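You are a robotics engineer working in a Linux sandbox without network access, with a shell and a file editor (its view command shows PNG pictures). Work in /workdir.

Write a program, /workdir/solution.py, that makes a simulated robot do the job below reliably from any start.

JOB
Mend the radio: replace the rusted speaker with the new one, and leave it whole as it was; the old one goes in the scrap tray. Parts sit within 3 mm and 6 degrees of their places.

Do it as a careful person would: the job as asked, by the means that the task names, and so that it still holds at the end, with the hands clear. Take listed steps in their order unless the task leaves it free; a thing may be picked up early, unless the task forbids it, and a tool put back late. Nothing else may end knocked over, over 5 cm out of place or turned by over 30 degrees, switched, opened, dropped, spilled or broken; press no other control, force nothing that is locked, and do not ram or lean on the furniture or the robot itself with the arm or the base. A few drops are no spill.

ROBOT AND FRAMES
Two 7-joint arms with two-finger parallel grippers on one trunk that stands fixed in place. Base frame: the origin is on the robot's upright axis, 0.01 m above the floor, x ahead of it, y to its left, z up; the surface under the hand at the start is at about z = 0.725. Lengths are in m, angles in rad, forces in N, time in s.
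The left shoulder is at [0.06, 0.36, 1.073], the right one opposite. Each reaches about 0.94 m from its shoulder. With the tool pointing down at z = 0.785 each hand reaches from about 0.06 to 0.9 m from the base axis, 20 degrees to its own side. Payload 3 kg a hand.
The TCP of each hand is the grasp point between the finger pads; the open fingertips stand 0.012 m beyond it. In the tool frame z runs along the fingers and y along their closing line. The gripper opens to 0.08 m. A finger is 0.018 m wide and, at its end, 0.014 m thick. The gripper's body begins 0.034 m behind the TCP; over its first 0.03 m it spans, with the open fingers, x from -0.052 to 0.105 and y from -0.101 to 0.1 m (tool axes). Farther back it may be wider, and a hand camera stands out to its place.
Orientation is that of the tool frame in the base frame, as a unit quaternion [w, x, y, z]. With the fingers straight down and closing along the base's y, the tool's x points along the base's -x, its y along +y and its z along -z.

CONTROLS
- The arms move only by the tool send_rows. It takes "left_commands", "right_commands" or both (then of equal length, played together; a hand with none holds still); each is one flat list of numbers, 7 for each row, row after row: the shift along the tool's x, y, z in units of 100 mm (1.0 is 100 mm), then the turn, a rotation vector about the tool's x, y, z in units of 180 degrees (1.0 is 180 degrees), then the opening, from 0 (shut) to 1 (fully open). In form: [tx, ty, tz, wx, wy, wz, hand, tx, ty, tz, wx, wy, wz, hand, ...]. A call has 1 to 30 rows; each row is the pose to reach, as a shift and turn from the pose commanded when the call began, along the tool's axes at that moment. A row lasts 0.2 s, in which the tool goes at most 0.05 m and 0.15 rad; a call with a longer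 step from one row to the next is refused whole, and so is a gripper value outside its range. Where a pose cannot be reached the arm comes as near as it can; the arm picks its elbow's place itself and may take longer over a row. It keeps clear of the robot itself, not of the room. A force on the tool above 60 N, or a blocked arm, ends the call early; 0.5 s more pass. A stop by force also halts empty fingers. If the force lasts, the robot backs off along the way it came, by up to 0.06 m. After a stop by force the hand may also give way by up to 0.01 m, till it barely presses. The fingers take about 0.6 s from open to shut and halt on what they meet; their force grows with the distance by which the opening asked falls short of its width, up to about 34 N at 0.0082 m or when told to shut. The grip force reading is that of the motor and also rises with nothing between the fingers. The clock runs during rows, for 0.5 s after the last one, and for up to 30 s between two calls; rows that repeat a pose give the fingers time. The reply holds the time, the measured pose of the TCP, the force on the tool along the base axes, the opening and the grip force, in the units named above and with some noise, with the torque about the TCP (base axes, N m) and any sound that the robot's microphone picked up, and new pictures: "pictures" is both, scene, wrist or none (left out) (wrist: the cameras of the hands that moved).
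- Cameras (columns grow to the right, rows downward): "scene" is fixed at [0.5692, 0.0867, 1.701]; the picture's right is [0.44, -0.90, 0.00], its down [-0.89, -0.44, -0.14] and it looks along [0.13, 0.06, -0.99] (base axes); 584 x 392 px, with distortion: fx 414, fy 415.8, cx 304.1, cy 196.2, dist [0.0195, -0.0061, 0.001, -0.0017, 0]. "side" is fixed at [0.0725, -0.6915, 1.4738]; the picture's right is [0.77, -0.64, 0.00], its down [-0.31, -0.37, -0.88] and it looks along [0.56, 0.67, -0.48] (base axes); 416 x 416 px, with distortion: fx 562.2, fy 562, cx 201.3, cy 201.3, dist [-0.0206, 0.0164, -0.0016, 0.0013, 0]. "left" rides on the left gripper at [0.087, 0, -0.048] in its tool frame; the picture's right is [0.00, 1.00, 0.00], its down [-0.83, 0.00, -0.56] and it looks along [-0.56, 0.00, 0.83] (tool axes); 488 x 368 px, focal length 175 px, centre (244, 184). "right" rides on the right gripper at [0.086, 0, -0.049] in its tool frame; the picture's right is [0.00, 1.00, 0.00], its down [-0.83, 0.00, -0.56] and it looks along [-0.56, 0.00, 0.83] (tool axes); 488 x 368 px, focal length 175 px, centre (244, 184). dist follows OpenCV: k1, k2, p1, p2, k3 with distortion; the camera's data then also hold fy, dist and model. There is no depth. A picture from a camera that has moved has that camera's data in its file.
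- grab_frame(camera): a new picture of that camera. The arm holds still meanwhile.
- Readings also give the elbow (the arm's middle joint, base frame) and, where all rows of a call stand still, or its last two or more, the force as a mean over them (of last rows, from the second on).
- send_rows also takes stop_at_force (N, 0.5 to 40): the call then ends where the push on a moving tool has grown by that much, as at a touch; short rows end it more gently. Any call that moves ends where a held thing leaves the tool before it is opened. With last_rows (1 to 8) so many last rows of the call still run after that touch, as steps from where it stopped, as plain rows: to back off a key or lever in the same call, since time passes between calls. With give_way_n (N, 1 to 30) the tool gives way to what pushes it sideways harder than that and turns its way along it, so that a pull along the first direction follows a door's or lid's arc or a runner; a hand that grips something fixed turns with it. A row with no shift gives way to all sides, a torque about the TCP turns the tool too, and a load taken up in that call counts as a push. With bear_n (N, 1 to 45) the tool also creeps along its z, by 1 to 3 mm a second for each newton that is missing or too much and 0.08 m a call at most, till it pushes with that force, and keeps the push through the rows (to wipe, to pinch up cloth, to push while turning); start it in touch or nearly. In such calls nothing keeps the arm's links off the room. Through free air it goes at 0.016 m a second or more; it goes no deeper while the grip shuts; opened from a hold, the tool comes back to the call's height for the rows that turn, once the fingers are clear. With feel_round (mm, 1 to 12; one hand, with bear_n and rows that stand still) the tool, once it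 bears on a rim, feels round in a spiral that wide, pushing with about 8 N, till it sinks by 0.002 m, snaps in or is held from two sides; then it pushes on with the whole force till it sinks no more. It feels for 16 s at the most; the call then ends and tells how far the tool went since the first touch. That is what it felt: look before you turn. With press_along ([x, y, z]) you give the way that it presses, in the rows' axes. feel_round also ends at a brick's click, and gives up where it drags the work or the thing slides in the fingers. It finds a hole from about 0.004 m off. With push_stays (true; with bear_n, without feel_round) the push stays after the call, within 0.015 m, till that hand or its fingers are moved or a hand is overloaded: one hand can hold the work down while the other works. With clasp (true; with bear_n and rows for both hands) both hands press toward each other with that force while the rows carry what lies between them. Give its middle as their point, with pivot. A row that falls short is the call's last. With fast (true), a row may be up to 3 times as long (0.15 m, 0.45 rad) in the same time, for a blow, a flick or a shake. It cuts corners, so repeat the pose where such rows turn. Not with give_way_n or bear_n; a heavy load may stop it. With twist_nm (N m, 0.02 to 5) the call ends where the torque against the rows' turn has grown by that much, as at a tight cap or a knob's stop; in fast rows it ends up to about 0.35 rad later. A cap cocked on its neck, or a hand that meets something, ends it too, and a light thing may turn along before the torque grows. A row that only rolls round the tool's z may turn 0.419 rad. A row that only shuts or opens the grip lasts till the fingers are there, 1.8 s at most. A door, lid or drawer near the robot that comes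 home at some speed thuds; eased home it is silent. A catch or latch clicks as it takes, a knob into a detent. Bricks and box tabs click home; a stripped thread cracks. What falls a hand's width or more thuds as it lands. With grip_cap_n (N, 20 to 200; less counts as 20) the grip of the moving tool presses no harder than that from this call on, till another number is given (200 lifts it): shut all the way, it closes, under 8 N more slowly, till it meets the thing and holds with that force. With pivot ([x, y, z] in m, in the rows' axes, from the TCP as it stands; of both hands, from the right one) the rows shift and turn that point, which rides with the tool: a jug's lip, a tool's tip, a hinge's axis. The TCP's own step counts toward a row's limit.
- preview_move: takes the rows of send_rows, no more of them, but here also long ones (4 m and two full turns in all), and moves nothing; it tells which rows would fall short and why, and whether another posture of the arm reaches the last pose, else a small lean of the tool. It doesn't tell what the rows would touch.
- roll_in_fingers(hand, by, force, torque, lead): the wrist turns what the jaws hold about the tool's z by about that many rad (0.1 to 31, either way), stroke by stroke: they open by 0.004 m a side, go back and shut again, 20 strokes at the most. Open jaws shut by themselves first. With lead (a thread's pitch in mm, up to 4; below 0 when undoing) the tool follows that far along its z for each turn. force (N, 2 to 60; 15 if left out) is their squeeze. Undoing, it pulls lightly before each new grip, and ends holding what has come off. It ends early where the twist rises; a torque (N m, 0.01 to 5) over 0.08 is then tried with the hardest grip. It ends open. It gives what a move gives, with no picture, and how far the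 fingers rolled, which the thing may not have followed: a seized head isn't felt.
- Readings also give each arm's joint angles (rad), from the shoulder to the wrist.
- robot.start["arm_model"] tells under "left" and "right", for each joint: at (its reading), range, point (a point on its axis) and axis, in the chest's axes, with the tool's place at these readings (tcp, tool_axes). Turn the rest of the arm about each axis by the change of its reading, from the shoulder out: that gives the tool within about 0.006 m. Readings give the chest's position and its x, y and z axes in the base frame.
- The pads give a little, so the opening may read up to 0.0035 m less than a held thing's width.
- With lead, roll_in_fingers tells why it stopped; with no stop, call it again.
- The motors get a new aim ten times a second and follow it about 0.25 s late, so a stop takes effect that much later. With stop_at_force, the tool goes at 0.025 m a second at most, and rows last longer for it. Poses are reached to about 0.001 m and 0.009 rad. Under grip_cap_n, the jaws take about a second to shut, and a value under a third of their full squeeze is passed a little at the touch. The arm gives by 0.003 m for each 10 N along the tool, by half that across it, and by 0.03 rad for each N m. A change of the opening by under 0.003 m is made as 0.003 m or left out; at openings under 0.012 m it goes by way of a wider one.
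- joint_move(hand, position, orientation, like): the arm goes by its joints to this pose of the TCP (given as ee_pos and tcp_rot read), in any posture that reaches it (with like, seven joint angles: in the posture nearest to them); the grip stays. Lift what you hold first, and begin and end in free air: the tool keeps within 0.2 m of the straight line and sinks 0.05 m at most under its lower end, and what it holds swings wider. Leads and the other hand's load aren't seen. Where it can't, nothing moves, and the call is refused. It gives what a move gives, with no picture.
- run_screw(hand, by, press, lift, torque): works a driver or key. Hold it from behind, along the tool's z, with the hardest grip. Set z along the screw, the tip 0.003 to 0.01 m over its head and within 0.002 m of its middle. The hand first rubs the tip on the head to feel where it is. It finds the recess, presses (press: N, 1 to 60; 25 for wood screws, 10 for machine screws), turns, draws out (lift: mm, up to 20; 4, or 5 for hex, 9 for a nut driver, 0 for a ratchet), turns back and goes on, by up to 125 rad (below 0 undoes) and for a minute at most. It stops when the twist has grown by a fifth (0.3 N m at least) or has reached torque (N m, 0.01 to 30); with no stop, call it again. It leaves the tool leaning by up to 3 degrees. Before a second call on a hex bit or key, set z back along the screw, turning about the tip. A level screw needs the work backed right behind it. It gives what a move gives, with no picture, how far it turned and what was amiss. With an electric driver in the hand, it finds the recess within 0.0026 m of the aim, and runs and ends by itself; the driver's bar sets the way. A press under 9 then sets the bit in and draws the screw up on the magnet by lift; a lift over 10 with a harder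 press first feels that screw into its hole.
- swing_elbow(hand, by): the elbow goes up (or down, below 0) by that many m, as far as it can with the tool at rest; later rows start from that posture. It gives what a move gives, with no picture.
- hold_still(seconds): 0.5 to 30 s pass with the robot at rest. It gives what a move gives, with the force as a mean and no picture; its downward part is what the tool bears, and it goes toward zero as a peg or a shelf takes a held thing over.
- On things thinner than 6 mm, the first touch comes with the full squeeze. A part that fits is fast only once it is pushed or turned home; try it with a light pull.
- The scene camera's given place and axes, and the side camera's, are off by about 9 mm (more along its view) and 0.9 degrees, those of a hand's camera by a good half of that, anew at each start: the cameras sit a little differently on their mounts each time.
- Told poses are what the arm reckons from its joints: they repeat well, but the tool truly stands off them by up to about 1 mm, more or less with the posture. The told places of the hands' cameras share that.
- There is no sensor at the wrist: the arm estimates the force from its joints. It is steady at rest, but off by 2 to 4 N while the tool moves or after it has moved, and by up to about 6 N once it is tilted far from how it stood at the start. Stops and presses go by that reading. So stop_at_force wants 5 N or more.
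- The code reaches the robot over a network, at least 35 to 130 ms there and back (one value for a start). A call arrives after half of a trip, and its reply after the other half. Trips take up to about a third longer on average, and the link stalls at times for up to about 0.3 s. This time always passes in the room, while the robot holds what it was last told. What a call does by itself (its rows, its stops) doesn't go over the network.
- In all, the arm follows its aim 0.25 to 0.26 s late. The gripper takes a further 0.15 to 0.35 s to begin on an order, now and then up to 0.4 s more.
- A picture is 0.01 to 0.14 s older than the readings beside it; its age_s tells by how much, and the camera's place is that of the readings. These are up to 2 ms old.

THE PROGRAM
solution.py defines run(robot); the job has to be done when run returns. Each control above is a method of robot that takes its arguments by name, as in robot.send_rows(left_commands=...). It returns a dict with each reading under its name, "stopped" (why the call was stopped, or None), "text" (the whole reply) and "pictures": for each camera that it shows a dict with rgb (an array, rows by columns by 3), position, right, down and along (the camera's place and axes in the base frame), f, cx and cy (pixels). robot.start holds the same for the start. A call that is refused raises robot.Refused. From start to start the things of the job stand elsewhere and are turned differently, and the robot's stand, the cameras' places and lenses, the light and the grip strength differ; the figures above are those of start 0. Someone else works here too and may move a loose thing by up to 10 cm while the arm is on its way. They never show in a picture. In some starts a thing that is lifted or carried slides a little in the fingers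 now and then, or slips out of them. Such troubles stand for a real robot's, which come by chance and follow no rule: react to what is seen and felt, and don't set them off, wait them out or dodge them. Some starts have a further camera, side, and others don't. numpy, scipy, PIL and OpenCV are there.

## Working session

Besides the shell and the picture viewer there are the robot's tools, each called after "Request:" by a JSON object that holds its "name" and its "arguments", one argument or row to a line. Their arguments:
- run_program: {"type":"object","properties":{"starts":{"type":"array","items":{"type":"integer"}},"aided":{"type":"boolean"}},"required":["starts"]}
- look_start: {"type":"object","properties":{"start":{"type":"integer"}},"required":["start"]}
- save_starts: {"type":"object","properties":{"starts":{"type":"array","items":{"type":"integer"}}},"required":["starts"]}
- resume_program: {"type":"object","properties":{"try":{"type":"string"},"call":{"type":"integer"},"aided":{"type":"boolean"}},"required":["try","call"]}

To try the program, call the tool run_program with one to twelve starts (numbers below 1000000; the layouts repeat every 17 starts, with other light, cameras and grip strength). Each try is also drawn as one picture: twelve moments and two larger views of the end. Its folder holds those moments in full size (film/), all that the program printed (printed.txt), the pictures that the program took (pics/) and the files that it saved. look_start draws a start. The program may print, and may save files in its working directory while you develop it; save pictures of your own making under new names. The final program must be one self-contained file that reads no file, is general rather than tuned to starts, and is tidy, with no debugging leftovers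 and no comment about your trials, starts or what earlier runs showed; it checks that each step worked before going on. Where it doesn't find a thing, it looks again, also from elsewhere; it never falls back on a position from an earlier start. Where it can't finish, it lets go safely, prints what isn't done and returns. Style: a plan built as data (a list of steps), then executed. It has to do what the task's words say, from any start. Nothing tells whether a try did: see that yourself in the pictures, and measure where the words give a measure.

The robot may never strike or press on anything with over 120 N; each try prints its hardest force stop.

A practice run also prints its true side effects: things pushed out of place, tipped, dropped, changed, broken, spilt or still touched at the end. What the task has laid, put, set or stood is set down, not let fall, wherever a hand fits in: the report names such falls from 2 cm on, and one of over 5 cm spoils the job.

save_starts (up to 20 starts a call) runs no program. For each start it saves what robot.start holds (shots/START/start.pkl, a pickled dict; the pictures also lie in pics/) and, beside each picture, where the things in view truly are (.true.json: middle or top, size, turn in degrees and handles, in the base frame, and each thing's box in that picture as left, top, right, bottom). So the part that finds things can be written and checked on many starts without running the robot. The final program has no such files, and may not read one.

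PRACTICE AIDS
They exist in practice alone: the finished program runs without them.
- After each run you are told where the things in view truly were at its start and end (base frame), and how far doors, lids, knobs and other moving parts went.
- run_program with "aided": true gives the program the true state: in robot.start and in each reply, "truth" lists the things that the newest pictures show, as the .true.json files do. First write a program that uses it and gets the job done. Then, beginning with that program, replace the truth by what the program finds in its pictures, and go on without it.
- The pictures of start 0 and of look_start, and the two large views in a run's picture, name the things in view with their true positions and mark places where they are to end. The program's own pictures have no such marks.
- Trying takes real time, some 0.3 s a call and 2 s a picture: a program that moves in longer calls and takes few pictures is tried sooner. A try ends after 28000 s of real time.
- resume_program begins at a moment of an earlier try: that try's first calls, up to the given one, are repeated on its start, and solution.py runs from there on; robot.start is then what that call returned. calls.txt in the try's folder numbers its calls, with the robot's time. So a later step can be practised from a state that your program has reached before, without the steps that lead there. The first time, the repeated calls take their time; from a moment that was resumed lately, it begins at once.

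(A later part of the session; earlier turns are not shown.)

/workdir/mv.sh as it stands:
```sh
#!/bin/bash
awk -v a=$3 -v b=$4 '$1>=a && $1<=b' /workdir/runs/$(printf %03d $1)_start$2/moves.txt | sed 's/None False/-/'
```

Request:
{"name": "run_program", "arguments": {
  "starts": [124,126,117,130],
  "aided": true
}}

```text
start 124: the program ran to its end; ended at 656 s after 379 calls; force stops 0; side effects: none; picture: runs/040_start124/film.png
truly, at the start (base frame, m): new speaker middle [0.68, -0.02, 0.74], turned -125.0 degrees; radio chassis middle [0.784, 0.223, 0.783], turned -92.0 degrees; flat battery pack middle [0.783, 0.198, 0.785], turned -92.0 degrees; belt clip middle [0.785, 0.258, 0.799], turned -92.0 degrees; scrap tray top [0.693, 0.447, 0.737], turned -92.0 degrees; log book middle [0.588, -0.259, 0.742], turned -88.0 degrees; scrap tray middle [0.693, 0.447, 0.744], turned -92.0 degrees; radio housing middle [0.785, 0.276, 0.771], turned -92.0 degrees
truly, at the end (base frame, m): new speaker middle [0.784, 0.192, 0.751], turned -124.0 degrees; radio chassis middle [0.784, 0.223, 0.783], turned -92.0 degrees; flat battery pack middle [0.783, 0.198, 0.785], turned -92.0 degrees; belt clip middle [0.785, 0.259, 0.799], turned -93.0 degrees; rusted speaker middle [0.692, 0.45, 0.744], turned -90.0 degrees; scrap tray top [0.694, 0.447, 0.737], turned -92.0 degrees; scrap tray middle [0.694, 0.447, 0.744], turned -92.0 degrees; yellow t-shirt middle [0.771, -0.396, 0.738], its own corners (two of the hem, then the upper outer ends) [[0.994, -0.127, 0.735], [0.973, -0.624, 0.735], [0.631, -0.758, 0.736], [0.932, -0.106, 0.736]], the middle of its top edge [0.901, -0.489, 0.739], 61% lying open; log book middle [0.588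, -0.259, 0.742], turned -88.0 degrees; radio housing middle [0.785, 0.276, 0.771], turned -92.0 degrees; torch middle [0.772, -0.748, 0.777], turned -92.0 degrees; earpiece case middle [0.852, -0.741, 0.745], turned -92.0 degrees
[251] put in board: the load slipped in the left hand
[379] The radio is mended.
calls 379 pics 77 sim 656 real 528

start 126: the program ran to its end; ended at 774 s after 441 calls; force stops 1, the hardest at 74 N; side effects: none; picture: runs/040_start126/film.png
truly, at the start (base frame, m): new speaker middle [0.752, -0.012, 0.747], turned -73.0 degrees; radio chassis middle [0.812, 0.209, 0.792], turned -92.0 degrees; flat battery pack middle [0.811, 0.183, 0.793], turned -92.0 degrees; belt clip middle [0.813, 0.246, 0.809], turned -92.0 degrees; scrap tray top [0.719, 0.432, 0.744], turned -92.0 degrees; scrap tray middle [0.719, 0.432, 0.751], turned -92.0 degrees
truly, at the end (base frame, m): new speaker middle [0.811, 0.178, 0.758], turned -76.0 degrees; radio chassis middle [0.812, 0.21, 0.792], turned -91.0 degrees; flat battery pack middle [0.811, 0.184, 0.793], turned -92.0 degrees; belt clip middle [0.813, 0.247, 0.809], turned -92.0 degrees; rusted speaker middle [0.718, 0.436, 0.751], turned -91.0 degrees; scrap tray top [0.72, 0.433, 0.744], turned -92.0 degrees; scrap tray middle [0.72, 0.433, 0.751], turned -92.0 degrees; log book middle [0.62, -0.275, 0.748], turned -88.0 degrees; yellow t-shirt middle [0.806, -0.41, 0.745], its own corners (two of the hem, then the upper outer ends) [[1.026, -0.139, 0.742], [1.009, -0.636, 0.742], [0.669, -0.773, 0.742], [0.963, -0.118, 0.742]], the middle of its top edge [0.936, -0.502, 0.746], 61% lying open; radio housing middle [0.812, 0.265, 0.779], turned -91.0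 degrees; torch middle [0.809, -0.761, 0.788], turned -92.0 degrees; earpiece case middle [0.889, -0.754, 0.753], turned -92.0 degrees
[97] take out clip: stopped in row 2 (right hand): the force on the tool passed its limit at 74 N (the readings are from after the stop); the commanded pos
[109] take out clip: a finger met something beside the clip
[299] lower_into ring False touch at [ 0.26 -0.36  9.59 -0.   -0.04  0.14]
[441] The radio is mended.
calls 441 pics 84 sim 774 real 640

start 117: the program ran to its end; ended at 752 s after 368 calls; force stops 0; side effects: mend case was pushed out of place; picture: runs/040_start117/film.png
truly, at the start (base frame, m): new speaker middle [0.735, -0.078, 0.741], turned -118.0 degrees; radio chassis middle [0.815, 0.149, 0.781], turned -96.0 degrees; flat battery pack middle [0.813, 0.126, 0.783], turned -96.0 degrees; belt clip middle [0.819, 0.183, 0.797], turned -96.0 degrees; scrap tray top [0.739, 0.379, 0.738], turned -96.0 degrees; log book middle [0.589, -0.319, 0.743], turned -92.0 degrees
truly, at the end (base frame, m): new speaker middle [0.596, -0.129, 0.741], turned -118.0 degrees; speaker retainer middle [0.7, 0.045, 0.749], turned -95.0 degrees; circuit board middle [0.755, 0.535, 0.739], turned -97.0 degrees; shield can middle [0.618, 0.087, 0.74], turned -97.0 degrees; radio chassis middle [0.669, 0.533, 0.744], turned -96.0 degrees; flat battery pack middle [0.652, -0.05, 0.742], turned -95.0 degrees; belt clip middle [0.621, 0.191, 0.74], turned -96.0 degrees; rusted speaker middle [0.701, 0.045, 0.747], turned -100.0 degrees; scrap tray top [0.739, 0.379, 0.738], turned -96.0 degrees; yellow t-shirt middle [0.764, -0.468, 0.739], its own corners (two of the hem, then the upper outer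 ends) [[1.003, -0.213, 0.736], [0.95, -0.708, 0.736], [0.601, -0.82, 0.737], [0.942, -0.188, 0.737]], the middle of its top edge [0.888, -0.569, 0.74], 61% lying open; scrap tray middle [0.739, 0.379, 0.745], turned -96.0 degrees; log book middle [0.589, -0.319, 0.743], turned -92.0 degrees; radio housing middle [0.711, 0.134, 0.762], turned -98.0 degrees; earpiece case middle [0.823, -0.817, 0.746], turned -96.0 degrees
[123] take out battery: the load slipped in the right hand
[124] take out battery: stopped in row 1 (right hand): the held thing left the tool; the commanded pose is now the measured one
[221] take out ring: a finger met something beside the ring
[250] DRAG ring
[251] take out ring: the left hand fell short of its aim
[264] DRAG ring
[265] take out ring: the left hand fell short of its aim
[287] DRAG ring
[288] take out ring: the left hand fell short of its aim
[295] DRAG ring
[296] take out ring: the left hand fell short of its aim
[303] DRAG ring
[304] take out ring: the left hand fell short of its aim
[326] DRAG ring
[327] take out ring: the left hand fell short of its aim
[334] DRAG ring
[335] take out ring: the left hand fell short of its aim
[342] DRAG ring
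[343] take out ring: the left hand fell short of its aim
[365] DRAG ring
[366] take out ring: the left hand fell short of its aim
[368] Not done: take out ring, scrap old speaker, put in new speaker, put in ring, put in board, put in can, put in chassis, put in battery, put in clip, ra
calls 368 pics 102 sim 752 real 648

start 130: the program ran to its end; ended at 699 s after 411 calls; force stops 0; side effects: none; picture: runs/040_start130/film.png
truly, at the start (base frame, m): new speaker middle [0.766, 0.022, 0.747], turned -94.0 degrees; radio chassis middle [0.788, 0.271, 0.789], turned -88.0 degrees; flat battery pack middle [0.789, 0.247, 0.791], turned -88.0 degrees; belt clip middle [0.787, 0.307, 0.806], turned -88.0 degrees; scrap tray top [0.681, 0.488, 0.744], turned -88.0 degrees; log book middle [0.629, -0.224, 0.75], turned -84.0 degrees; scrap tray middle [0.681, 0.488, 0.751], turned -88.0 degrees
truly, at the end (base frame, m): new speaker middle [0.789, 0.242, 0.758], turned -93.0 degrees; radio chassis middle [0.788, 0.272, 0.789], turned -88.0 degrees; flat battery pack middle [0.789, 0.247, 0.791], turned -88.0 degrees; belt clip middle [0.786, 0.307, 0.806], turned -89.0 degrees; rusted speaker middle [0.68, 0.491, 0.751], turned -90.0 degrees; scrap tray top [0.682, 0.488, 0.744], turned -88.0 degrees; scrap tray middle [0.682, 0.488, 0.751], turned -88.0 degrees; radio housing middle [0.785, 0.325, 0.777], turned -88.0 degrees; log book middle [0.629, -0.224, 0.75], turned -84.0 degrees; yellow t-shirt middle [0.823, -0.347, 0.745], its own corners (two of the hem, then the upper outer ends) [[1.025, -0.061, 0.742], [1.041, -0.558, 0.742], [0.711, -0.717, 0.744], [0.961, -0.045, 0.743]], the middle of its top edge [0.96, -0.43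, 0.746], 61% lying open; torch middle [0.85, -0.697, 0.79], turned -88.0 degrees; earpiece case middle [0.93, -0.684, 0.751], turned -88.0 degrees
[115] UNWIND left [-0.88, 0.264, 0.688] [-0.878, 0.264, 0.688]
[382] lower_into radio False touch at [-0.24 -0.77  2.13 -0.86  0.26 -0.23]
[388] lower_into radio False touch at [ 0.01 -0.77  3.07 -0.99  0.2  -0.21]
[411] The radio is mended.
calls 411 pics 80 sim 699 real 623
```

```bash
cd /workdir && cat src/d_arm.py && sed -n 300,372p src/f_job.py; cat dev/check.py; cat dev/log.py
```

```text
# ---------------------------------------------------------------- arms

PLAIN_POSTURE = [0, 0.2, 0, 2.2, 0, 0.8, 0]


class Trouble(Exception):
    """Something did not go as planned; the step may be tried again."""


def fingertip_depth(lean):
    """How far below the TCP the fingers end."""
    return 12 * np.cos(np.radians(lean)) + 9 * abs(np.sin(np.radians(lean)))


def hand_points(opening):
    """Points on the underside of a hand, in the tool's frame."""
    points = [(x, side * (opening / 2 + y), np.interp(y, (14, 14.1, 25, 32), (12, -5, -21, -34)))
              for x in np.linspace(-9, 9, 5) for side in (1, -1) for y in np.arange(0.5, 30, 3.3)]
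    points += [(x, y, np.interp(x, (-50, -36, 45, 105), (-43, -34, -34, -55)))
               for x in range(-50, 110, 14) for y in range(-98, 99, 14) if abs(x) < 40 or abs(y) < 45]
    return np.array(points)


class Arm:
    def __init__(self, robot, side, note):
        self.robot, self.side, self.note = robot, side, note
        self.sign = 1 if side == 'left' else -1
        self.shoulder = 1000 * np.array(robot.start['chest position']) + [60, 360 * self.sign, 0]
        self.load = None  # the width of what it holds
        self.read(robot.start)
        self.aim, self.opening = self.pose, self.width
        self.lens = None

    def read(self, reply):
        w, x, y, z = reply[self.side + '_tcp_rot']
        turn = Rotation.from_quat([x, y, z, w]).as_rotvec(degrees=True)
        self.pose = motion([*1000 * np.array(reply[self.side + '_ee_pos']), *turn])
        self.force = np.array(reply[self.side + '_wrist_force'])
        self.width = 1000 * reply[self.side + '_grip_width']
        self.joints = reply[self.side + '_joint angles']

    def spare_reach(self, tool):
        """How much farther the wrist could stretch with the tool at this pose."""
        axis = tool[..., :3, 2]
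        to_shoulder = self.shoulder - (tool[..., :3, 3] - 207 * axis)
        return 719 - np.hypot(norm(np.cross(to_shoulder, axis), axis=-1) - 88, (to_shoulder * axis).sum(-1))

    def within_reach(self, tool):
        """This pose, drawn toward the shoulder as far as is needed."""
        while self.spare_reach(tool) < 25:
            tool = at(*10 * unit(self.shoulder[:2] - tool[:2, 3])) @ tool
        return tool

    def hand(self, tool):
        fingers = [Thing(FINGER, tool @ at(yaw=turn) @ at(y=self.width / 2)) for turn in (0, 180)]
        return [*fingers, Thing(PALM, tool)]

    def move(self, *waypoints, opening=None, step=45, touch=None, rest=0):
        """Goes through the waypoints; tells whether a touch of that force ended the move."""
        if opening is not None:
            self.opening, self.load = min(opening, 80), None
        poses = []
        for first, last in zip((self.aim, *waypoints), waypoints):
            distance, angle = apart(first, last)
            count = int(max(distance / step, angle / 8)) + 1
            poses += [between(first, last, row / count) for row in range(1, count + 1)]
        poses += poses[-1:] * rest
        return any(self.send(poses[row:row + 30], touch) for row in range(0, len(poses), 30))

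    def send(self, poses, touch):
        rows = [[*steps_of(inv(self.aim) @ pose) / [100, 100, 100, 180, 180, 180],
                 np.clip(self.opening / 80, 0, 1)] for pose in poses]
        options = {self.side + '_commands': np.ravel(rows).tolist()}
        if touch:
            options['stop_at_force'] = touch
        reply = self.robot.send_rows(**options)
        self.note(reply)
        stop = reply['stopped'] or ''
        if self.load and ('left the tool' in stop or abs(self.width - self.load) > min(6, 0.8 * self.load)):
            self.load, stop = None, f'the load slipped in the {self.side} hand'
        if not stop and 'out of reach' not in reply['text']:
            self.aim = between(poses[-1], self.pose, 0.3 * (norm(self.force) < 8))  # keeps drift out
            return False
        if touch and 'as much as was asked' in stop:
            way, gone = ((pose - self.aim)[:3, 3] for pose in (poses[-1], self.pose))
            self.aim = between(self.aim, poses[-1], gone @ way / max(way @ way, 1))
            return True
        self.aim, self.load = self.pose, None if stop else self.load
        raise Trouble(stop or f'the {self.side} hand fell short of its aim')

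    def rise(self, height, **options):
        return self.move(raised(self.aim, height), **options)

    def advance(self, distance, **options):
        return self.move(self.aim @ at(z=distance), **options)

    def strain(self, push):
        """With the fingers in touch: one step toward a purely vertical push, or pull if below zero."""
        give = np.clip((self.force - (0, 0, push)) * (0.15, 0.15, 0.35), -5, 5)
        self.move(at(*give) @ self.aim, step=1.5)

    def open_to(self, opening):
        self.move(self.aim, opening=opening, rest=1)

    def shut_on(self, width, leeway):
        """Shuts the fingers; tells whether they hold something of about that width, else opens them again."""
        opening = self.opening
        self.open_to(0)
        if max(width - 4, 0.4) < self.width < width + leeway:
            self.load = self.width
        else:
            self.open_to(opening)
        return self.load is not None

    def settle(self, goal, tolerance):
        """Trims away what the joints' friction has left between the tool and its goal."""
        for _ in range(8):
            if norm(steps_of(inv(self.pose) @ goal) * [1, 1, 0.2, 0.3, 0.3, 1]) < tolerance:
                break
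            self.move(goal)

    def unwind(self):
        """In free air: leaves a posture in which the shoulder is wound far round."""
        if abs(self.joints[0]) + abs(self.joints[2]) > 1.5:
            x, y, z, w = Rotation.from_matrix(self.pose[:3, :3]).as_quat().tolist()
            self.read(self.robot.joint_move(hand=self.side, position=(self.pose[:3, 3] / 1000).tolist(),
                                            orientation=[w, x, y, z], like=PLAIN_POSTURE))
            self.aim = self.pose



    # -- things that have fallen or been moved

    def surroundings(self, thing):
        things = [*self.standing(thing), Thing(FITTINGS, self.radio.pose, self.radio.scale)]
        return [other for other in things if apart(other.pose, thing.pose)[0] < other.radius + thing.radius + 120]

    def choose_pinch(self, thing):
        """An arm and a pinch for a thing that lies anyhow, or None; after a miss, likely another one."""
        if thing is self.radio and tilt_of(thing.pose) < 35:
            tool = tool_for(thing, RADIO_GRIP) @ at(z=-14)
            return self.left, Pinch(0, tool, RADIO_GRIP.width * thing.scale, 80, 14)
        unknown = self.obstacles(*self.things.values())
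        jitter = 3 * self.misses['pinch', thing.name]
        options = [(pinch.cost + 6 * (arm is self.right) + jitter * self.random.normal(), arm, pinch)
                   for pinch in pinches(thing, self.surroundings(thing), self.table)
                   for arm in (self.left, self.right) if abs(yaw_of(pinch.tool)) < WRIST
                   and min(arm.spare_reach(pinch.tool @ at(z=back)) for back in (0, -55)) > 8]
        return next(((arm, pinch) for _, arm, pinch in sorted(options, key=lambda option: option[0])
                     if not self.clash(pinch.tool, pinch.opening, unknown)), None)

    def close_on(self, arm, thing, pinch):
        """Slides the open fingers round a thing and takes it."""
        near = pinch.tool @ at(z=-3)
        if arm.move(near, step=5, touch=8):
            arm.advance(-50, step=8)
            raise Trouble(f'the hand met something on its way to the {thing.name}')
        arm.settle(near, 0.7)
        if arm.advance(pinch.depth + 3, step=3, touch=7):
            arm.advance(-0.7)
        if not arm.shut_on(pinch.width, 6):
            arm.advance(-50, step=8)
            raise Trouble(f'the fingers missed the {thing.name}')
        offset = inv(arm.pose) @ thing.pose
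        thing.carrier, thing.offset = arm, at(y=(inv(pinch.tool) @ arm.pose)[1, 3]) @ offset
        thing.lost, thing.askew = False, True

    def drag_free(self, thing):
        """With the fingertips on its top, draws a thing away from what stands round it."""
        arm, middle = self.left, (thing.pose @ thing.middle)[:3, 3]
        free = self.table + self.obstacles(thing) < thing.points[:, 2].max() - 3
        shifts = lattice((20, 4), (20, 4), None, None, None, None)
        comfort = np.sqrt(np.minimum(self.room(free), 35))[self.cells(carry(shifts, thing.points))]
        shift = shifts[comfort.sum(1).argmax()]
        steps = np.array(list(itertools.product(*[range(-24, 25, 4)] * 2, range(-120, 121, 15), (0, 20, -20))))
        tools = np.array([at(*middle + (x, y, 0)) @ pointing_down(yaw, lean) for x, y, yaw, lean in steps])
        own = free_travel(tools, hand_points(0), [thing])
        room = np.minimum(*(free_travel(ends, hand_points(0), self.surroundings(thing), 1.2) - own
                            for ends in (tools, shift @ tools)))
        ahead = shift[:, 3] * (1, 1, 0, 0) * (self.misses['drag', thing.name] % 2)
        cost = norm(steps * (1, 1, 0.02, 0.4) - ahead, axis=1) - 5 * np.minimum(room, 2)
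        best = np.argmin(cost + 999 * (arm.spare_reach(tools) < 8))
        self.misses['drag', thing.name] += 1
        self.travel(arm, tools[best] @ at(z=own[best] - 50), 0)
        arm.advance(60, step=5, touch=6)
        pressing = raised(arm.aim, -1.3)
        arm.move(pressing, shift @ pressing, step=3, touch=18)
        arm.rise(60, step=8)
        self.radio.touch()

    def make_room(self, thing):
        """Takes away a part that lies against a thing, or lifts it out on one; failing that, drags it free."""
        near = widen(self.relief([thing]), 4) > 0
        for other in self.others(thing):
            bears_it = other.carrier and other.radius > 2 * thing.radius
            loose = not (other.carrier or other.lost or self.scrapped(other))
            if other.name in PARTS and (bears_it or loose) and near[self.cells(other.points)].any():
                lie = inv(other.pose) @ thing.pose
                self.pick_up(other)
                self.park(other)
                return thing.put(other.pose @ lie if bears_it else thing.pose)
        self.drag_free(thing)

"""Reads the last truth in a run's log pictures is not enough; summarises misses instead."""
import sys,glob,re,numpy as np
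for d in sorted(glob.glob('/workdir/runs/%03d_*'%int(sys.argv[1]))):
    t=open(d+'/log.txt').read()
    a=np.array([[float(x) for x in m.split()] for m in re.findall(r'lower_into .* touch at \[([^]]*)\]',t)])
    j=np.array([[float(x) for x in l.split(' j ')[1].split()] for l in open(d+'/moves.txt')])
    print(d[14:],'touch xy mean',a[:,:2].mean(0).round(2) if len(a) else '','sd',a[:,:2].std(0).round(2) if len(a) else '','settles',sum(map(int,re.findall(r'settle \w+ (\d+)',t))),'j max',np.abs(j).max(0),'j2 min',j[:,1].min())

# ================= development instrumentation =================
import pickle as _pk, time as _tm, traceback as _tb, builtins as _bi, sys as _sys
Arm.push=property(lambda a:a.force[2])
np.set_printoptions(precision=2,suppress=True,linewidth=200)
_S=dict(job=None,n=0,calls=0,truth={},t=0,depth=0,short=[])
_LOG=open('log.txt','w')
def _p(*a): _bi.print('%4d %s'%(_S['calls'],' '*_S['depth']),*a,file=_LOG,flush=True)
def print(*a): _p('!!',*a); _bi.print('[%d]'%_S['calls'],*[str(x)[:150] for x in a])
def _f(p): s=steps_of(p); return '(%.1f %.1f %.1f y%.1f t%.1f)'%(*s[:3],yaw_of(p),min(tilt_of(p),180-tilt_of(p)))
_TN={'radio':'radio housing','clip':'belt clip','battery':'flat battery pack','chassis':'radio chassis','can':'shield can','board':'circuit board','ring':'retainer','old speaker':'d speaker','new speaker':'new speaker','tray':'scrap tray'}
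def _true(thing,pose=None):
    t=[v for k,v in _S['truth'].items() if k.endswith(_TN.get(thing.name,'?'))]
    if not t: return ''
    t=t[0]; pose=thing.pose if pose is None else pose; sh=HOUSING if thing.name=='radio' else thing.shape
    c=carry(pose,((sh.low+sh.high)/2*thing.scale)[None])[0]
    return 'TRUE d%s yaw%+.1f tilt %s'%((c-np.array(t['centre'])*1000).round(1),0 if sh.round else wrap(yaw_of(pose)-t.get('yaw',0)-90,180),t.get('tilt'))
class _Robot:
    def __init__(s,r): s.r=r; s.start=r.start; s.Refused=r.Refused
    def __getattr__(s,k):
        def f(**kw):
            rep=getattr(s.r,k)(**kw); _S['calls']+=1
            if k=='grab_frame':
                _S['pic']=rep['pictures'][kw['camera']]; tr=rep.get('truth') or []
                _S['truth']={t['name']:t for t in (tr.get('things') if isinstance(tr,dict) else tr) if 'centre' in t}
            else:
                _S['t']=rep.get('time',_S['t'])
                ex=[l for l in rep['text'].split('\n') if not l.startswith(('time','left_','right_','chest','left joints','right joints','stops so far')) and 'as much as was asked;' not in l]
                if ex: _p('   text:',ex)
            return rep
        return f
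def _wrap(cls,name,after=None,before=None):
    f=getattr(cls,name)
    def g(self,*a,**k):
        ctx=before(self,*a,**k) if before else None
        _S['depth']+=1
        try: r=f(self,*a,**k)
        finally: _S['depth']-=1
        if after: after(self,r,ctx,*a,**k)
        return r
    g.__name__=name; setattr(cls,name,g)
def _state(job):
    key=lambda c:None if c is None else getattr(c,'side',None) or c.name
    return dict(table=job.table,bare=np.packbits(job.bare),snapped=list(job.snapped),places=dict(job.places),
      things={n:dict(solids=[tuple(s) for s in t.shape.solids],offset=t.offset,pose=t.pose,scale=t.scale,carrier=key(t.carrier),lost=t.lost,extra=dict(askew=t.askew,fallen=t.fallen)) for n,t in job.things.items()},
      arms={a.side:dict(pose=a.pose,aim=a.aim,width=a.width,opening=a.opening,load=a.load,lens=a.lens and dict(vars(a.lens))) for a in (job.left,job.right)})
def _look(job,view,ctx,arm):
    _S['n']+=1; view.n=_S['n']; pic={k:v for k,v in _S['pic'].items()}
    pic['rgb']=cv2.imencode('.png',pic['rgb'])[1]
    _pk.dump(dict(pic=pic,side=arm.side,truth=_S['truth'],state=_state(job),call=_S['calls']),open('v%03d.pkl'%view.n,'wb'))
_wrap(Bench,'look',_look)
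_refine=refine
def refine(*a,**k):
    r=_refine(*a,**k); _S.setdefault('m',[]).append(r); return r
def _q(): m=_S.pop('m',[]); return ' '.join('e%.2f c%.2f'%(r.edges,r.colours) for r in m[-2:])
def _b(job,thing,*a,**k): _S['m']=[]; return thing.pose
def _single(p0):
    m=_S.get('m'); return steps_of(inv(p0)@m[0].pose)[[0,1,2,5]] if m else ''
_wrap(Bench,'track',lambda job,r,p0,thing,view,*a,**k:_p('track v%d'%view.n,thing.name,r,_f(thing.pose),'single',_single(p0),'joint',steps_of(inv(p0)@thing.pose)[[0,1,5]],_q(),_true(thing)),_b)
def _bh(job,arm,view): _S['m']=[]; _S['v']=view.n; return job.held_by(arm).offset
_wrap(Bench,'track_held',lambda job,r,o,arm,view:_p('held v%d'%view.n,job.held_by(arm).name,'wide',steps_of(inv(view.tool)@_S['m'][1].pose@inv(o))[[0,2,4]],'SLID' if job.held_by(arm).askew else '','used',steps_of(job.held_by(arm).offset@inv(o)),_q(),_true(job.held_by(arm))),_bh)
_wrap(Bench,'find',lambda job,r,c,thing,*a:_p('found',thing.name,_f(thing.pose),_true(thing)),_b)
_wrap(Search,'polish',lambda s,r,c,*a:_S['lies'].append(r))
def _lie(s,r,c,near):
    L=sorted(_S['lies'],key=lambda l:-l.credit)
    if not L: return _p('lie v%d'%_S['n'],s.thing.name,'no places')
    b=L[0]; alt=next((o for o in L if o.pose[:3,2]@b.pose[:3,2]<0.9 or norm(o.pose[:3,3]-b.pose[:3,3])>6),Lie(0,0,0,np.eye(4)))
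    _p('lie v%d'%_S['n'],s.thing.name,r is not None,'c%.2f e%.2f g%.2f tilt %.0f'%(*b[:3],tilt_of(b.pose)),'at',(inv(s.bench.radio.pose)@b.pose@s.thing.middle)[:3,3].round(),'alt c%.2f t%.0f'%(alt[0],tilt_of(alt.pose)),_true(s.thing,b.pose))
_wrap(Search,'best_lie',_lie,lambda *a:_S.update(lies=[]))
_wrap(Job,'rests_well',lambda job,r,c,thing:_p('rests',thing.name,r,bool(thing.carrier)))
_wrap(Job,'close_on',lambda job,r,c,arm,thing,p:_p('pinched w%.1f'%arm.width,steps_of(inv(p.tool)@arm.pose)[:3]),lambda job,arm,thing,p:_p('PINCH',arm.side,thing.name,'cost %.0f'%p.cost,_f(p.tool),'w%.1f o%.1f d%.1f'%p[2:]))
_wrap(Arm,'unwind',lambda arm,r,c:c!=list(arm.joints) and print('UNWIND',arm.side,c[:3],arm.joints[:3]),lambda arm:list(arm.joints))
_wrap(Job,'drag_free',before=lambda job,thing:print('DRAG',thing.name))
_wrap(Job,'hand_over',before=lambda job,thing:print('HANDOVER',thing.name))
_wrap(Job,'set_down',before=lambda job,thing,place,lie:tilt_of(lie)>1 and _p('LAID tilt %.0f'%tilt_of(lie),_f(place@lie@inv(thing.offset))))
_wrap(Bench,'check_tray',before=lambda job,view:_p('tray score %.2f'%view.colour_score(inv(view.camera)@job.tray.frame,patches(job.tray,view.eye,job.others(job.tray)+view.hands))))
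_wrap(Bench,'find_radio',lambda job,r,c,views:_p('find_radio v%d'%_S['n'],_f(r.pose),r.scale,'best %.2f'%max(m.edges+m.colours for m in _S['m']),_true(r)))
_wrap(Job,'choose_places',lambda job,r,c:_p('PLACES',*[k+_f(p) for k,p in job.places.items()]))
_wrap(Bench,'find_tray',lambda job,r,c,views:_p('find_tray',_f(job.tray.pose),job.tray.shape.high,_true(job.tray)))
_wrap(Bench,'measure_lens',lambda job,r,c,arm,pic:_p('lens',arm.side,steps_of(arm.lens.error),arm.lens.white))
_wrap(Bench,'measure_radio',lambda job,r,c,*a:_p('radio',_f(job.radio.pose),'s %.4f'%job.radio.scale,'lens',steps_of(job.left.lens.error),_true(job.radio)))
_wrap(Arm,'settle',lambda arm,r,c,goal,*a,**k:_p('settle',arm.side,_S['calls']-c,steps_of(inv(arm.pose)@goal),'aim',steps_of(inv(arm.pose)@arm.aim),'spare %.0f'%arm.spare_reach(goal)),lambda *a,**k:_S['calls'])
_wrap(Job,'grasp',lambda job,r,c,arm,thing,grip,*a,**k:_p('grasp',thing.name,arm.side,tuple(grip),'dw %.1f'%(arm.width-grip.width*thing.scale),'off',steps_of(inv(arm.pose)@tool_for(thing,grip))[:3]))
_wrap(Job,'let_go',before=lambda job,arm,pose,*a,**k:_p('let_go',job.held_by(arm).name,_f(pose),'held at',steps_of(inv(pose)@job.held_by(arm).pose),'push %.1f'%arm.push))
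_wrap(Job,'lower_into',lambda job,r,c,thing,place,*a,**k:(_p if r else print)('lower_into',thing.name,r,'touch at',steps_of(inv(place)@_S['touch']@thing.offset)))
_MV=open('moves.txt','w')
def _sent(arm,r,c,poses,touch):
    _S.update(touch=arm.pose) if touch else _S.update(least=min(_S.get('least',0),arm.push))
    _bi.print(_S['calls'],arm.side,next(n for n in (_sys._getframe(k).f_code.co_name for k in range(5,9)) if n not in ('move','<genexpr>')),len(poses),touch,r,'aim',_f(arm.aim),'pose',_f(arm.pose),'F %.0f %.0f %.1f w %.1f'%(*arm.force,arm.width),'j %.1f %.1f %.1f'%tuple(arm.joints[:3]),file=_MV,flush=True)
_wrap(Arm,'send',_sent)
_wrap(Job,'still_there',lambda job,r,c,thing,view:(_p if r else print)('still v%d'%view.n,thing.name,r,_q(),_true(thing)),_b)
_wrap(Job,'touch_down',lambda job,r,c,arm,goal,*a,**k:_p('touch_down',arm.side,'dz %.1f'%(arm.pose[2,3]-goal[2,3]+1)))
_wrap(Job,'bear_down',lambda job,r,c,arm,f:f==54 and _p('bear_down',arm.side,'%.1f'%arm.push,job.snapped))
_wrap(Bench,'measure_table',lambda job,r,c:_p('TABLE %.1f'%job.table,_f(job.left.pose),[t['foot_top_z'][0] for k,t in _S['truth'].items() if k=='new speaker']))
_wrap(Job,'pull_off',lambda job,r,c,thing:_p('POP',thing.name,'%.1f'%_S['least']),lambda *a:_S.update(least=0))
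PLAN=[(getattr(Job,s[0].__name__),*s[1:]) for s in PLAN]
_attempt=attempt
def attempt(job,step,*a,**k):
    _S['job']=job; _p('== STEP',describe(step),'t=%.0f'%_S['t'],'real %.0f'%(_tm.time()-_S['t0']),'cpu %.0f'%_tm.process_time())
    _pk.dump(_state(job),open('s%03d.pkl'%_S['calls'],'wb'))
    return _attempt(job,step,*a,**k)
_run=run
def run(robot):
    _S['t0']=_tm.time()
    try: _run(_Robot(robot))
    except Exception: _p(_tb.format_exc()); _bi.print(_tb.format_exc()[-700:])
    _bi.print('calls',_S['calls'],'pics',_S['n'],'sim %.0f real %.0f'%(_S['t'],_tm.time()-_S['t0']))
```

```bash
cd /workdir && awk '$1>=195 && $1<=290' runs/040_start117/log.txt | cut -c1-220; ./mv.sh 40 117 214 224
```

```text
 195   let_go can (620.1 88.3 734.4 y-6.5 t0.0) held at [-0.07  0.03 -1.38  0.09  0.24 -0.16] push 0.7
 198   still v35 can True e0.88 c0.83 TRUE d[ 2.1  1.3 -0.5] yaw+0.5 tilt 0
 198  track v35 can True (618.2 88.1 734.4 y-7.0 t0.0) single [-1.82 -0.38  0.04 -0.47] joint [-1.85 -0.4  -0.5 ] e0.59 c0.83 e0.93 c0.81 TRUE d[ 0.2  1.1 -0.5] yaw+0.0 tilt 0
 198  == STEP take out board t=337 real 313 cpu 15
 200  track v36 radio True (706.0 87.7 734.4 y-8.2 t0.0) single [ 0.03  1.69 -0.1   0.02] joint [0.06 1.69 0.  ] e0.17 c0.42 e0.76 c0.73 TRUE d[0.9 1.6 0.2] yaw-0.2 tilt 0
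 200  track v36 board True (707.0 85.4 750.4 y-6.8 t0.0) single [ 1.47 -2.16  0.03  1.55] joint [ 1.25 -2.15  1.35] e0.34 c0.64 e0.66 c0.77 TRUE d[ 1.  -0.6 -2.5] yaw+1.2 tilt 2
 202  settle left 0 [-0.09 -0.29 -0.12 -0.22  0.24 -0.03] aim [-0.07 -0.2  -0.09 -0.15  0.17 -0.02] spare 98
 203  still v37 radio True e0.75 c0.64 TRUE d[0.9 1.6 0.2] yaw-0.2 tilt 0
 205  grasp board left (0, 3, 28.2, 0, 0) dw -1.1 off [0.08 0.19 1.74]
 208   let_go board (757.0 536.0 734.4 y-6.5 t0.0) held at [-0.    0.08 -0.77  0.25  0.01  0.07] push 1.4
 211   still v38 board True e0.93 c0.87 TRUE d[2.  1.  0.4] yaw+0.5 tilt 0
 211  track v38 board True (754.2 535.3 734.4 y-7.1 t0.0) single [-2.89 -1.06 -0.19 -0.61] joint [-2.77 -1.06 -0.61] e0.92 c0.87 e0.93 c0.87 TRUE d[-0.8  0.3  0.4] yaw-0.1 tilt 0
 211  == STEP take out ring t=362 real 333 cpu 16
 213  track v39 radio True (706.0 85.8 734.4 y-8.0 t0.0) single [ 0.13 -1.76 -0.2   0.26] joint [ 0.25 -1.86  0.25] e0.47 c0.80 e0.81 c0.80 TRUE d[0.7 1.8 0.2] yaw+0.0 tilt 0
 213  track v39 ring True (701.2 50.8 741.0 y-8.0 t0.0) single [ 1.39 -4.8  -0.    0.  ] joint [ 0.1  -5.82  0.  ] e0.37 c0.44 e0.47 c0.50 TRUE d[ 2.2  4.8 -3.5] yaw+0.0 tilt 0
 219  settle left 4 [-0.14 -0.07  0.4   0.   -0.   -0.43] aim [-0.1  -0.05  0.28  0.   -0.   -0.3 ] spare 87
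 220  still v40 radio True e0.76 c0.65 TRUE d[0.7 1.8 0.2] yaw+0.0 tilt 0
 221  !! take out ring: a finger met something beside the ring
 228   track v42 radio True (706.1 84.4 734.4 y-7.9 t0.0) single [ 0.3  -1.45 -0.05  0.08] joint [ 0.23 -1.37  0.09] e0.20 c0.42 e0.63 c0.80 TRUE d[0.7 0.4 0.2] yaw+0.1 tilt 0
 228   lie v43 ring False c0.69 e0.92 g0.09 tilt 2 at [ -1. -39.  15.] alt c0.13 t168 TRUE d[-0.1  0.6  0.2] yaw+0.0 tilt 0
 244   track v50 radio False (706.1 84.4 734.4 y-7.9 t0.0) single [ 7.5 12.   0.  -6. ] joint [0. 0. 0.] e0.00 c0.15 e0.00 c0.15 TRUE d[0.7 0.4 0.2] yaw+0.1 tilt 0
 244   lie v51 ring True c0.31 e0.92 g0.10 tilt 144 at [261. 293.  14.] alt c0.22 t143 
 250   track v53 radio False (706.1 84.4 734.4 y-7.9 t0.0) single [12.6  11.94  0.   -5.7 ] joint [0. 0. 0.] e0.19 c0.16 e0.16 c0.15 TRUE d[0.7 0.4 0.2] yaw+0.1 tilt 0
 250   lie v54 ring True c0.26 e0.89 g0.15 tilt 143 at [264. 295.  13.] alt c0.19 t144 
 250  found ring (1010.6 340.7 750.8 y-7.1 t37.0) 
 250  rests ring False False
 250  rests ring False False
 250  !! DRAG ring
 251       text: ['left hand out of reach, approached as far as the arm can: row 3 (row 3: the arm is stretched; short by 0.019 m and 0.105 rad)']
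 251  !! take out ring: the left hand fell short of its aim
 258   track v56 radio True (699.7 91.4 734.4 y-9.2 t0.0) single [-7.37  6.    0.   -1.44] joint [-7.2   5.99 -1.37] e0.76 c0.17 e1.00 c0.17 TRUE d[-4.5  7.2  0.2] yaw-1.2 tilt 0
 258   lie v57 ring True c0.38 e0.91 g0.12 tilt 146 at [249. 363.  12.] alt c0.36 t141 
 264   track v59 radio False (699.7 91.4 734.4 y-9.2 t0.0) single [11.97 12.   -0.   -5.77] joint [ 0.  0. -0.] e0.00 c0.15 e0.00 c0.15 TRUE d[-4.5  7.2  0.2] yaw-1.2 tilt 0
 264   lie v60 ring True c0.39 e0.91 g0.13 tilt 145 at [251. 346.  14.] alt c0.37 t145 
 264  found ring (1005.1 392.7 752.0 y28.6 t35.5) 
 264  rests ring False False
 264  rests ring False False
 264  !! DRAG ring
 265       text: ['left hand out of reach, approached as far as the arm can: row 3 (row 3: the arm is stretched; short by 0.011 m and 0.07 rad)']
 265  !! take out ring: the left hand fell short of its aim
 269  track v61 radio True (705.4 85.3 734.4 y-8.0 t0.0) single [ 6.6  -5.12 -0.08  1.28] joint [ 6.6  -5.1   1.27] e0.39 c0.67 e0.70 c0.78 TRUE d[0.1 1.2 0.2] yaw+0.0 tilt 0
 271  track v62 clip True (620.6 191.9 734.4 y-6.6 t0.0) single [0.86 0.74 0.05 0.63] joint [0.34 0.62 0.25] e0.96 c0.95 e0.95 c0.95 TRUE d[-0.4  0.9 -0.1] yaw-0.6 tilt 0
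 273  track v63 battery True (651.9 -48.8 734.4 y-5.5 t0.0) single [-0.08  5.08 -0.02  0.45] joint [-0.07  5.09  0.47] e0.42 c0.76 e0.77 c0.92 TRUE d[-0.1  1.2  0.6] yaw-0.5 tilt 0
 275  track v64 chassis True (667.7 533.4 734.4 y-6.9 t0.0) single [ 0.41 -1.34  0.11  0.47] joint [ 0.27 -1.32  0.33] e0.99 c0.98 e0.99 c0.98 TRUE d[-1.3  0.4 -0.2] yaw-0.9 tilt 0
 277  track v65 can True (618.2 88.1 734.4 y-7.3 t0.0) single [ 0.03  0.43  0.01 -1.03] joint [-0.02  0.04 -0.31] e0.96 c0.92 e0.95 c0.92 TRUE d[ 0.2  1.1 -0.5] yaw-0.3 tilt 0
 279  track v66 board True (754.5 535.3 734.4 y-7.1 t0.0) single [ 0.29  0.2  -0.18  0.04] joint [0.33 0.09 0.01] e0.93 c0.90 e0.94 c0.89 TRUE d[-0.5  0.3  0.4] yaw-0.1 tilt 0
 281  track v67 new speaker True (595.8 -127.5 734.4 y-6.3 t0.0) single [-0.6   1.64  0.    0.  ] joint [-0.59  1.63  0.  ] e0.93 c0.53 e0.93 c0.52 TRUE d[-0.2  1.5 -0.7] yaw+0.0 tilt 0
 287   track v69 radio False (705.4 85.3 734.4 y-8.0 t0.0) single [11.68 12.03 -0.   -5.4 ] joint [ 0.  0. -0.] e0.23 c0.14 e0.00 c0.16 TRUE d[0.1 1.2 0.2] yaw+0.0 tilt 0
 287   lie v70 ring True c0.41 e0.81 g0.15 tilt 142 at [251. 347.  13.] alt c0.39 t34 
 287  found ring (1005.0 394.0 751.0 y95.0 t38.0) 
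 287  rests ring False False
 287  rests ring False False
 287  !! DRAG ring
 288       text: ['left hand out of reach, approached as far as the arm can: row 3 (row 3: the arm is stretched; short by 0.015 m and 0.087 rad)']
 288  !! take out ring: the left hand fell short of its aim
214 left poise 1 - aim (701.1 50.9 826.2 y-7.9 t0.0) pose (700.9 51.1 827.0 y-7.8 t0.0) F -0 -1 0.0 w 30.4 j 0.5 0.8 -0.0
215 left poise 13 9 False aim (701.1 50.8 766.1 y-7.9 t0.0) pose (700.7 50.8 766.1 y-7.8 t0.0) F 0 -0 1.2 w 30.4 j 0.5 0.9 -0.0
216 left settle 1 - aim (701.1 50.8 766.2 y-7.9 t0.0) pose (700.7 50.8 766.3 y-7.8 t0.0) F 0 -0 1.1 w 30.4 j 0.5 0.9 -0.0
217 left settle 1 - aim (701.1 50.8 766.2 y-7.9 t0.0) pose (700.7 50.8 766.3 y-7.8 t0.0) F 0 -0 1.2 w 30.4 j 0.5 0.9 -0.0
218 left settle 1 - aim (701.2 50.9 766.1 y-8.1 t0.0) pose (701.0 51.0 766.2 y-8.4 t0.0) F 0 -2 0.7 w 30.4 j 0.5 0.9 -0.0
219 left settle 1 - aim (701.2 50.8 766.2 y-8.1 t0.0) pose (701.1 50.9 766.5 y-8.4 t0.0) F 0 -1 0.8 w 30.4 j 0.5 0.9 -0.0
221 left rise 4 7 True aim (701.2 50.8 765.3 y-8.1 t0.0) pose (702.1 50.0 765.3 y-8.4 t0.1) F 0 -1 0.9 w 30.4 j 0.5 0.9 -0.0
222 left rise 9 - aim (701.4 50.9 845.4 y-8.1 t0.0) pose (701.8 51.2 845.5 y-8.3 t0.0) F 0 -0 -0.8 w 30.4 j 0.5 0.8 -0.0
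223 left travel 9 - aim (699.6 53.2 856.4 y-55.0 t6.0) pose (699.7 53.0 856.3 y-54.9 t6.1) F -0 -1 1.7 w 80.0 j 0.4 0.8 0.1
```

```bash
cd /workdir && ./mv.sh 40 126 60 135 | cut -c1-190
```

```text
60 left travel 5 - aim (675.5 121.0 856.7 y-92.6 t3.9) pose (675.4 121.3 856.7 y-92.5 t3.8) F -0 -1 -0.3 w 80.0 j 0.2 0.6 0.1
62 left travel 15 - aim (709.6 127.8 849.3 y-2.7 t23.9) pose (709.1 127.7 849.5 y-2.7 t23.7) F -0 -1 -2.9 w 80.0 j 0.3 1.0 -0.1
64 left travel 7 - aim (671.1 129.5 856.9 y-2.6 t6.0) pose (671.1 129.3 856.8 y-2.6 t6.0) F 0 -2 -1.6 w 80.0 j 0.5 0.6 -0.1
66 left travel 12 - aim (680.2 139.6 856.1 y67.3 t6.0) pose (680.0 139.8 855.7 y67.2 t5.9) F 1 -0 -1.1 w 80.0 j 0.6 0.6 -0.3
68 left travel 12 - aim (709.1 119.3 832.5 y-2.6 t22.0) pose (709.3 119.5 832.5 y-2.5 t22.0) F 1 -1 -0.7 w 80.0 j 0.4 1.0 -0.0
70 left travel 16 - aim (679.6 205.8 852.2 y-92.6 t34.0) pose (679.7 206.0 852.3 y-92.5 t34.1) F -1 1 -1.2 w 80.0 j -0.4 0.7 0.5
71 right travel 18 - aim (678.0 162.2 836.7 y87.3 t27.1) pose (679.3 161.8 836.7 y87.1 t27.3) F -0 1 -0.4 w 50.2 j 0.5 1.0 0.2
72 left travel 4 - aim (679.6 205.6 852.2 y-92.6 t34.0) pose (679.7 205.5 852.3 y-92.5 t34.1) F -1 1 -1.6 w 42.0 j -0.4 0.7 0.5
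73 right touch_down 7 9 False aim (678.0 162.3 804.7 y87.3 t27.1) pose (679.3 162.1 804.8 y87.1 t27.3) F -2 -0 0.3 w 50.2 j 0.5 1.1 0.2
74 right settle 1 - aim (677.6 162.4 804.7 y87.3 t27.1) pose (678.0 162.3 804.7 y87.1 t27.3) F -1 -0 0.0 w 50.2 j 0.5 1.1 0.2
75 right rise 6 7 True aim (677.6 162.4 795.1 y87.3 t27.1) pose (678.2 162.1 795.1 y87.0 t27.1) F -1 -0 0.4 w 50.2 j 0.5 1.1 0.2
76 left poise 1 - aim (679.6 205.6 852.2 y-92.6 t34.0) pose (679.7 205.5 852.4 y-92.5 t34.1) F -1 1 -1.7 w 42.0 j -0.4 0.7 0.5
77 left poise 6 9 False aim (679.6 205.5 826.4 y-92.6 t34.0) pose (679.8 205.2 826.3 y-92.5 t34.1) F 0 1 -1.1 w 42.0 j -0.3 0.7 0.5
78 left rise 5 7 False aim (679.5 205.4 812.1 y-92.6 t34.1) pose (679.3 205.2 812.0 y-92.5 t34.1) F 0 0 -0.6 w 42.0 j -0.3 0.7 0.5
79 left open_to 2 - aim (679.5 205.4 812.1 y-92.6 t34.1) pose (679.5 205.3 812.1 y-92.5 t34.1) F 0 0 -0.5 w 26.7 j -0.3 0.7 0.5
80 right strain 4 - aim (677.7 162.4 791.5 y87.2 t27.1) pose (678.4 162.4 794.7 y87.1 t27.2) F -2 -1 7.2 w 50.2 j 0.5 1.1 0.2
81 right strain 3 - aim (677.3 162.2 788.4 y87.2 t27.1) pose (678.4 162.2 794.3 y87.0 t27.3) F -5 -3 12.2 w 50.2 j 0.5 1.1 0.2
82 left strain 2 - aim (680.0 205.6 814.5 y-92.6 t34.1) pose (679.9 205.6 812.3 y-92.5 t34.0) F 4 1 -7.0 w 26.7 j -0.3 0.7 0.5
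83 right strain 4 - aim (676.5 161.8 783.7 y87.2 t27.1) pose (678.3 162.4 794.0 y87.1 t27.3) F -4 -1 17.8 w 50.2 j 0.5 1.1 0.2
84 right strain 2 - aim (675.9 161.6 780.9 y87.2 t27.1) pose (678.3 162.4 793.8 y87.1 t27.3) F -6 -3 22.4 w 50.2 j 0.5 1.1 0.2
85 left strain 2 - aim (680.7 205.8 816.8 y-92.6 t34.1) pose (679.9 205.7 812.3 y-92.4 t34.0) F 4 2 -11.7 w 26.7 j -0.3 0.7 0.5
86 right strain 3 - aim (675.0 161.2 777.4 y87.2 t27.1) pose (678.6 162.8 793.9 y87.2 t27.1) F -4 -0 26.3 w 50.2 j 0.5 1.1 0.2
87 right strain 2 - aim (674.4 161.1 775.1 y87.2 t27.1) pose (678.5 162.8 793.8 y87.1 t27.0) F -3 -0 28.9 w 50.2 j 0.5 1.1 0.2
88 right strain 1 - aim (673.9 161.1 773.7 y87.2 t27.1) pose (678.5 162.8 793.6 y87.1 t27.0) F -4 -1 32.0 w 50.2 j 0.5 1.1 0.2
89 left strain 2 - aim (681.3 205.9 819.1 y-92.6 t34.1) pose (679.7 205.7 812.3 y-92.4 t34.0) F 6 2 -16.4 w 26.7 j -0.3 0.7 0.5
90 right strain 2 - aim (673.2 160.9 771.1 y87.2 t27.1) pose (678.3 162.8 793.5 y87.3 t26.9) F -4 -1 35.0 w 50.2 j 0.5 1.1 0.2
91 right strain 2 - aim (672.6 160.7 769.4 y87.2 t27.1) pose (678.1 162.8 793.4 y87.3 t26.8) F -4 0 37.7 w 50.2 j 0.5 1.1 0.2
92 left strain 2 - aim (682.1 206.1 821.6 y-92.6 t34.1) pose (680.1 205.2 812.0 y-92.6 t34.1) F 2 2 -27.6 w 26.8 j -0.3 0.7 0.5
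93 right strain 4 - aim (672.2 160.7 764.5 y87.2 t27.1) pose (679.4 162.1 793.4 y86.7 t26.9) F -4 -3 45.2 w 50.2 j 0.5 1.1 0.2
94 right strain 2 - aim (671.6 160.3 761.8 y87.2 t27.1) pose (679.4 162.2 793.1 y86.9 t26.8) F -4 -1 47.9 w 50.2 j 0.5 1.1 0.2
95 right strain 2 - aim (671.0 160.1 760.0 y87.2 t27.1) pose (679.2 162.5 793.0 y86.9 t26.7) F -3 -1 50.7 w 50.2 j 0.5 1.1 0.2
96 left strain 1 - aim (682.5 206.6 822.0 y-92.6 t34.1) pose (680.7 205.1 812.4 y-92.5 t34.0) F 2 2 -34.4 w 26.8 j -0.3 0.7 0.5
98 left open_to 2 - aim (685.0 203.8 819.3 y-92.6 t33.8) pose (685.0 203.8 819.3 y-92.6 t33.8) F -0 2 3.1 w 26.8 j -0.3 0.7 0.5
99 left rise 16 7 True aim (685.0 203.8 820.2 y-92.6 t33.8) pose (685.4 203.5 820.2 y-92.7 t33.9) F 0 1 -1.9 w 26.8 j -0.3 0.7 0.5
100 left open_to 2 - aim (685.1 203.8 819.8 y-92.7 t33.8) pose (685.3 203.7 818.7 y-92.7 t33.8) F 1 0 -1.2 w 34.8 j -0.3 0.7 0.5
101 left rise 5 - aim (685.1 203.9 860.4 y-92.7 t33.8) pose (685.1 204.2 859.8 y-92.6 t33.8) F -0 0 -2.1 w 34.8 j -0.4 0.7 0.5
102 right rise 9 - aim (673.3 160.5 850.6 y87.0 t27.0) pose (678.9 161.3 875.4 y86.7 t26.9) F 0 -0 -1.0 w 50.2 j 0.5 0.9 0.2
103 right stand_by 16 - aim (620.8 -479.6 969.0 y44.9 t0.1) pose (622.8 -478.5 988.2 y44.7 t0.3) F -1 0 -1.2 w 50.2 j 0.1 0.2 -0.3
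104 left travel 15 - aim (679.7 205.2 881.1 y-2.7 t0.1) pose (680.1 205.1 880.9 y-2.7 t0.3) F -1 -0 -1.9 w 34.8 j 0.4 0.5 -0.1
106 left poise 1 - aim (680.1 204.4 881.1 y2.0 t0.1) pose (680.0 204.3 881.1 y1.8 t0.3) F -1 -1 -1.8 w 34.8 j 0.4 0.5 -0.2
107 left poise 12 9 False aim (680.3 204.7 823.2 y2.0 t0.1) pose (680.4 205.0 822.6 y2.1 t0.3) F 1 -1 0.3 w 34.8 j 0.4 0.6 -0.1
109 left rise 5 7 True aim (680.3 204.7 816.9 y2.0 t0.1) pose (681.2 204.4 816.9 y2.1 t0.2) F 1 -0 1.0 w 34.7 j 0.4 0.6 -0.1
110 left rise 5 - aim (680.1 204.6 860.6 y2.0 t0.1) pose (679.8 204.5 860.3 y2.1 t0.3) F 2 -0 -1.3 w 34.8 j 0.4 0.6 -0.1
111 left travel 11 - aim (680.2 159.3 862.7 y-55.0 t6.0) pose (680.3 159.3 862.5 y-55.0 t6.1) F 1 -0 -1.2 w 79.6 j 0.3 0.6 0.0
113 left travel 11 - aim (713.8 156.9 857.6 y-0.1 t25.9) pose (713.5 156.9 857.6 y-0.2 t25.8) F 1 -1 -1.3 w 79.6 j 0.3 1.0 -0.1
115 left travel 11 - aim (680.1 154.5 862.9 y55.1 t6.0) pose (680.1 154.7 863.0 y55.2 t6.0) F 1 -1 -1.9 w 79.6 j 0.5 0.6 -0.2
117 left travel 11 - aim (683.5 198.3 882.7 y-0.3 t4.3) pose (683.4 198.2 882.6 y-0.3 t4.4) F 0 -1 -1.1 w 34.8 j 0.4 0.5 -0.2
118 left close_on 11 8 False aim (683.7 202.1 830.9 y-0.3 t4.3) pose (683.9 201.6 830.9 y-0.2 t4.4) F 1 -1 -0.7 w 34.8 j 0.4 0.6 -0.2
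119 left settle 1 - aim (683.6 202.1 830.9 y-0.3 t4.3) pose (683.8 201.8 830.9 y-0.2 t4.4) F 1 -2 -0.9 w 34.8 j 0.4 0.6 -0.2
120 left advance 4 7 False aim (683.7 203.0 819.3 y-0.3 t4.3) pose (684.0 202.9 819.3 y-0.2 t4.4) F -0 -2 -0.7 w 34.8 j 0.4 0.7 -0.2
121 left open_to 2 - aim (683.6 203.0 819.3 y-0.3 t4.3) pose (683.2 203.0 819.3 y-0.2 t4.4) F 0 -2 -1.0 w 20.2 j 0.4 0.6 -0.2
122 left rise 4 - aim (683.6 203.1 832.2 y-0.3 t4.3) pose (683.5 203.4 832.2 y-0.2 t4.4) F 0 -1 -1.8 w 20.2 j 0.4 0.6 -0.2
123 left travel 14 - aim (622.0 351.6 772.6 y-2.1 t1.8) pose (622.4 351.4 772.5 y-2.2 t1.8) F -0 -0 -0.8 w 20.2 j 0.2 0.6 -0.1
124 left rise 6 7 True aim (622.0 351.6 757.9 y-2.1 t1.8) pose (622.6 351.8 757.9 y-2.1 t1.8) F 0 0 -0.4 w 20.2 j 0.2 0.6 -0.1
125 left open_to 2 - aim (621.9 351.7 757.8 y-2.1 t1.8) pose (621.7 351.9 757.6 y-2.1 t1.8) F 1 -0 -1.4 w 36.2 j 0.2 0.6 -0.1
126 left advance 6 - aim (623.4 351.6 802.7 y-2.1 t1.8) pose (623.4 351.8 802.4 y-2.2 t1.8) F 0 -0 -1.8 w 36.2 j 0.2 0.5 -0.1
128 left travel 10 - aim (619.8 306.7 863.0 y-55.1 t5.9) pose (620.0 306.5 863.6 y-55.2 t5.8) F -1 -0 -2.0 w 80.0 j 0.1 0.4 -0.0
130 left travel 11 - aim (660.2 304.2 855.2 y-0.0 t30.0) pose (660.1 304.0 855.3 y-0.1 t30.0) F -0 -1 -1.9 w 80.0 j 0.2 0.8 -0.1
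132 left travel 11 - aim (619.6 301.9 862.7 y55.1 t6.0) pose (619.2 302.1 862.6 y55.2 t6.1) F 1 0 -1.6 w 80.0 j 0.3 0.4 -0.3
134 left travel 11 - aim (709.2 114.9 830.0 y-3.1 t22.0) pose (708.9 114.9 829.9 y-3.1 t22.1) F -0 -1 -2.0 w 80.0 j 0.3 1.0 -0.0
```

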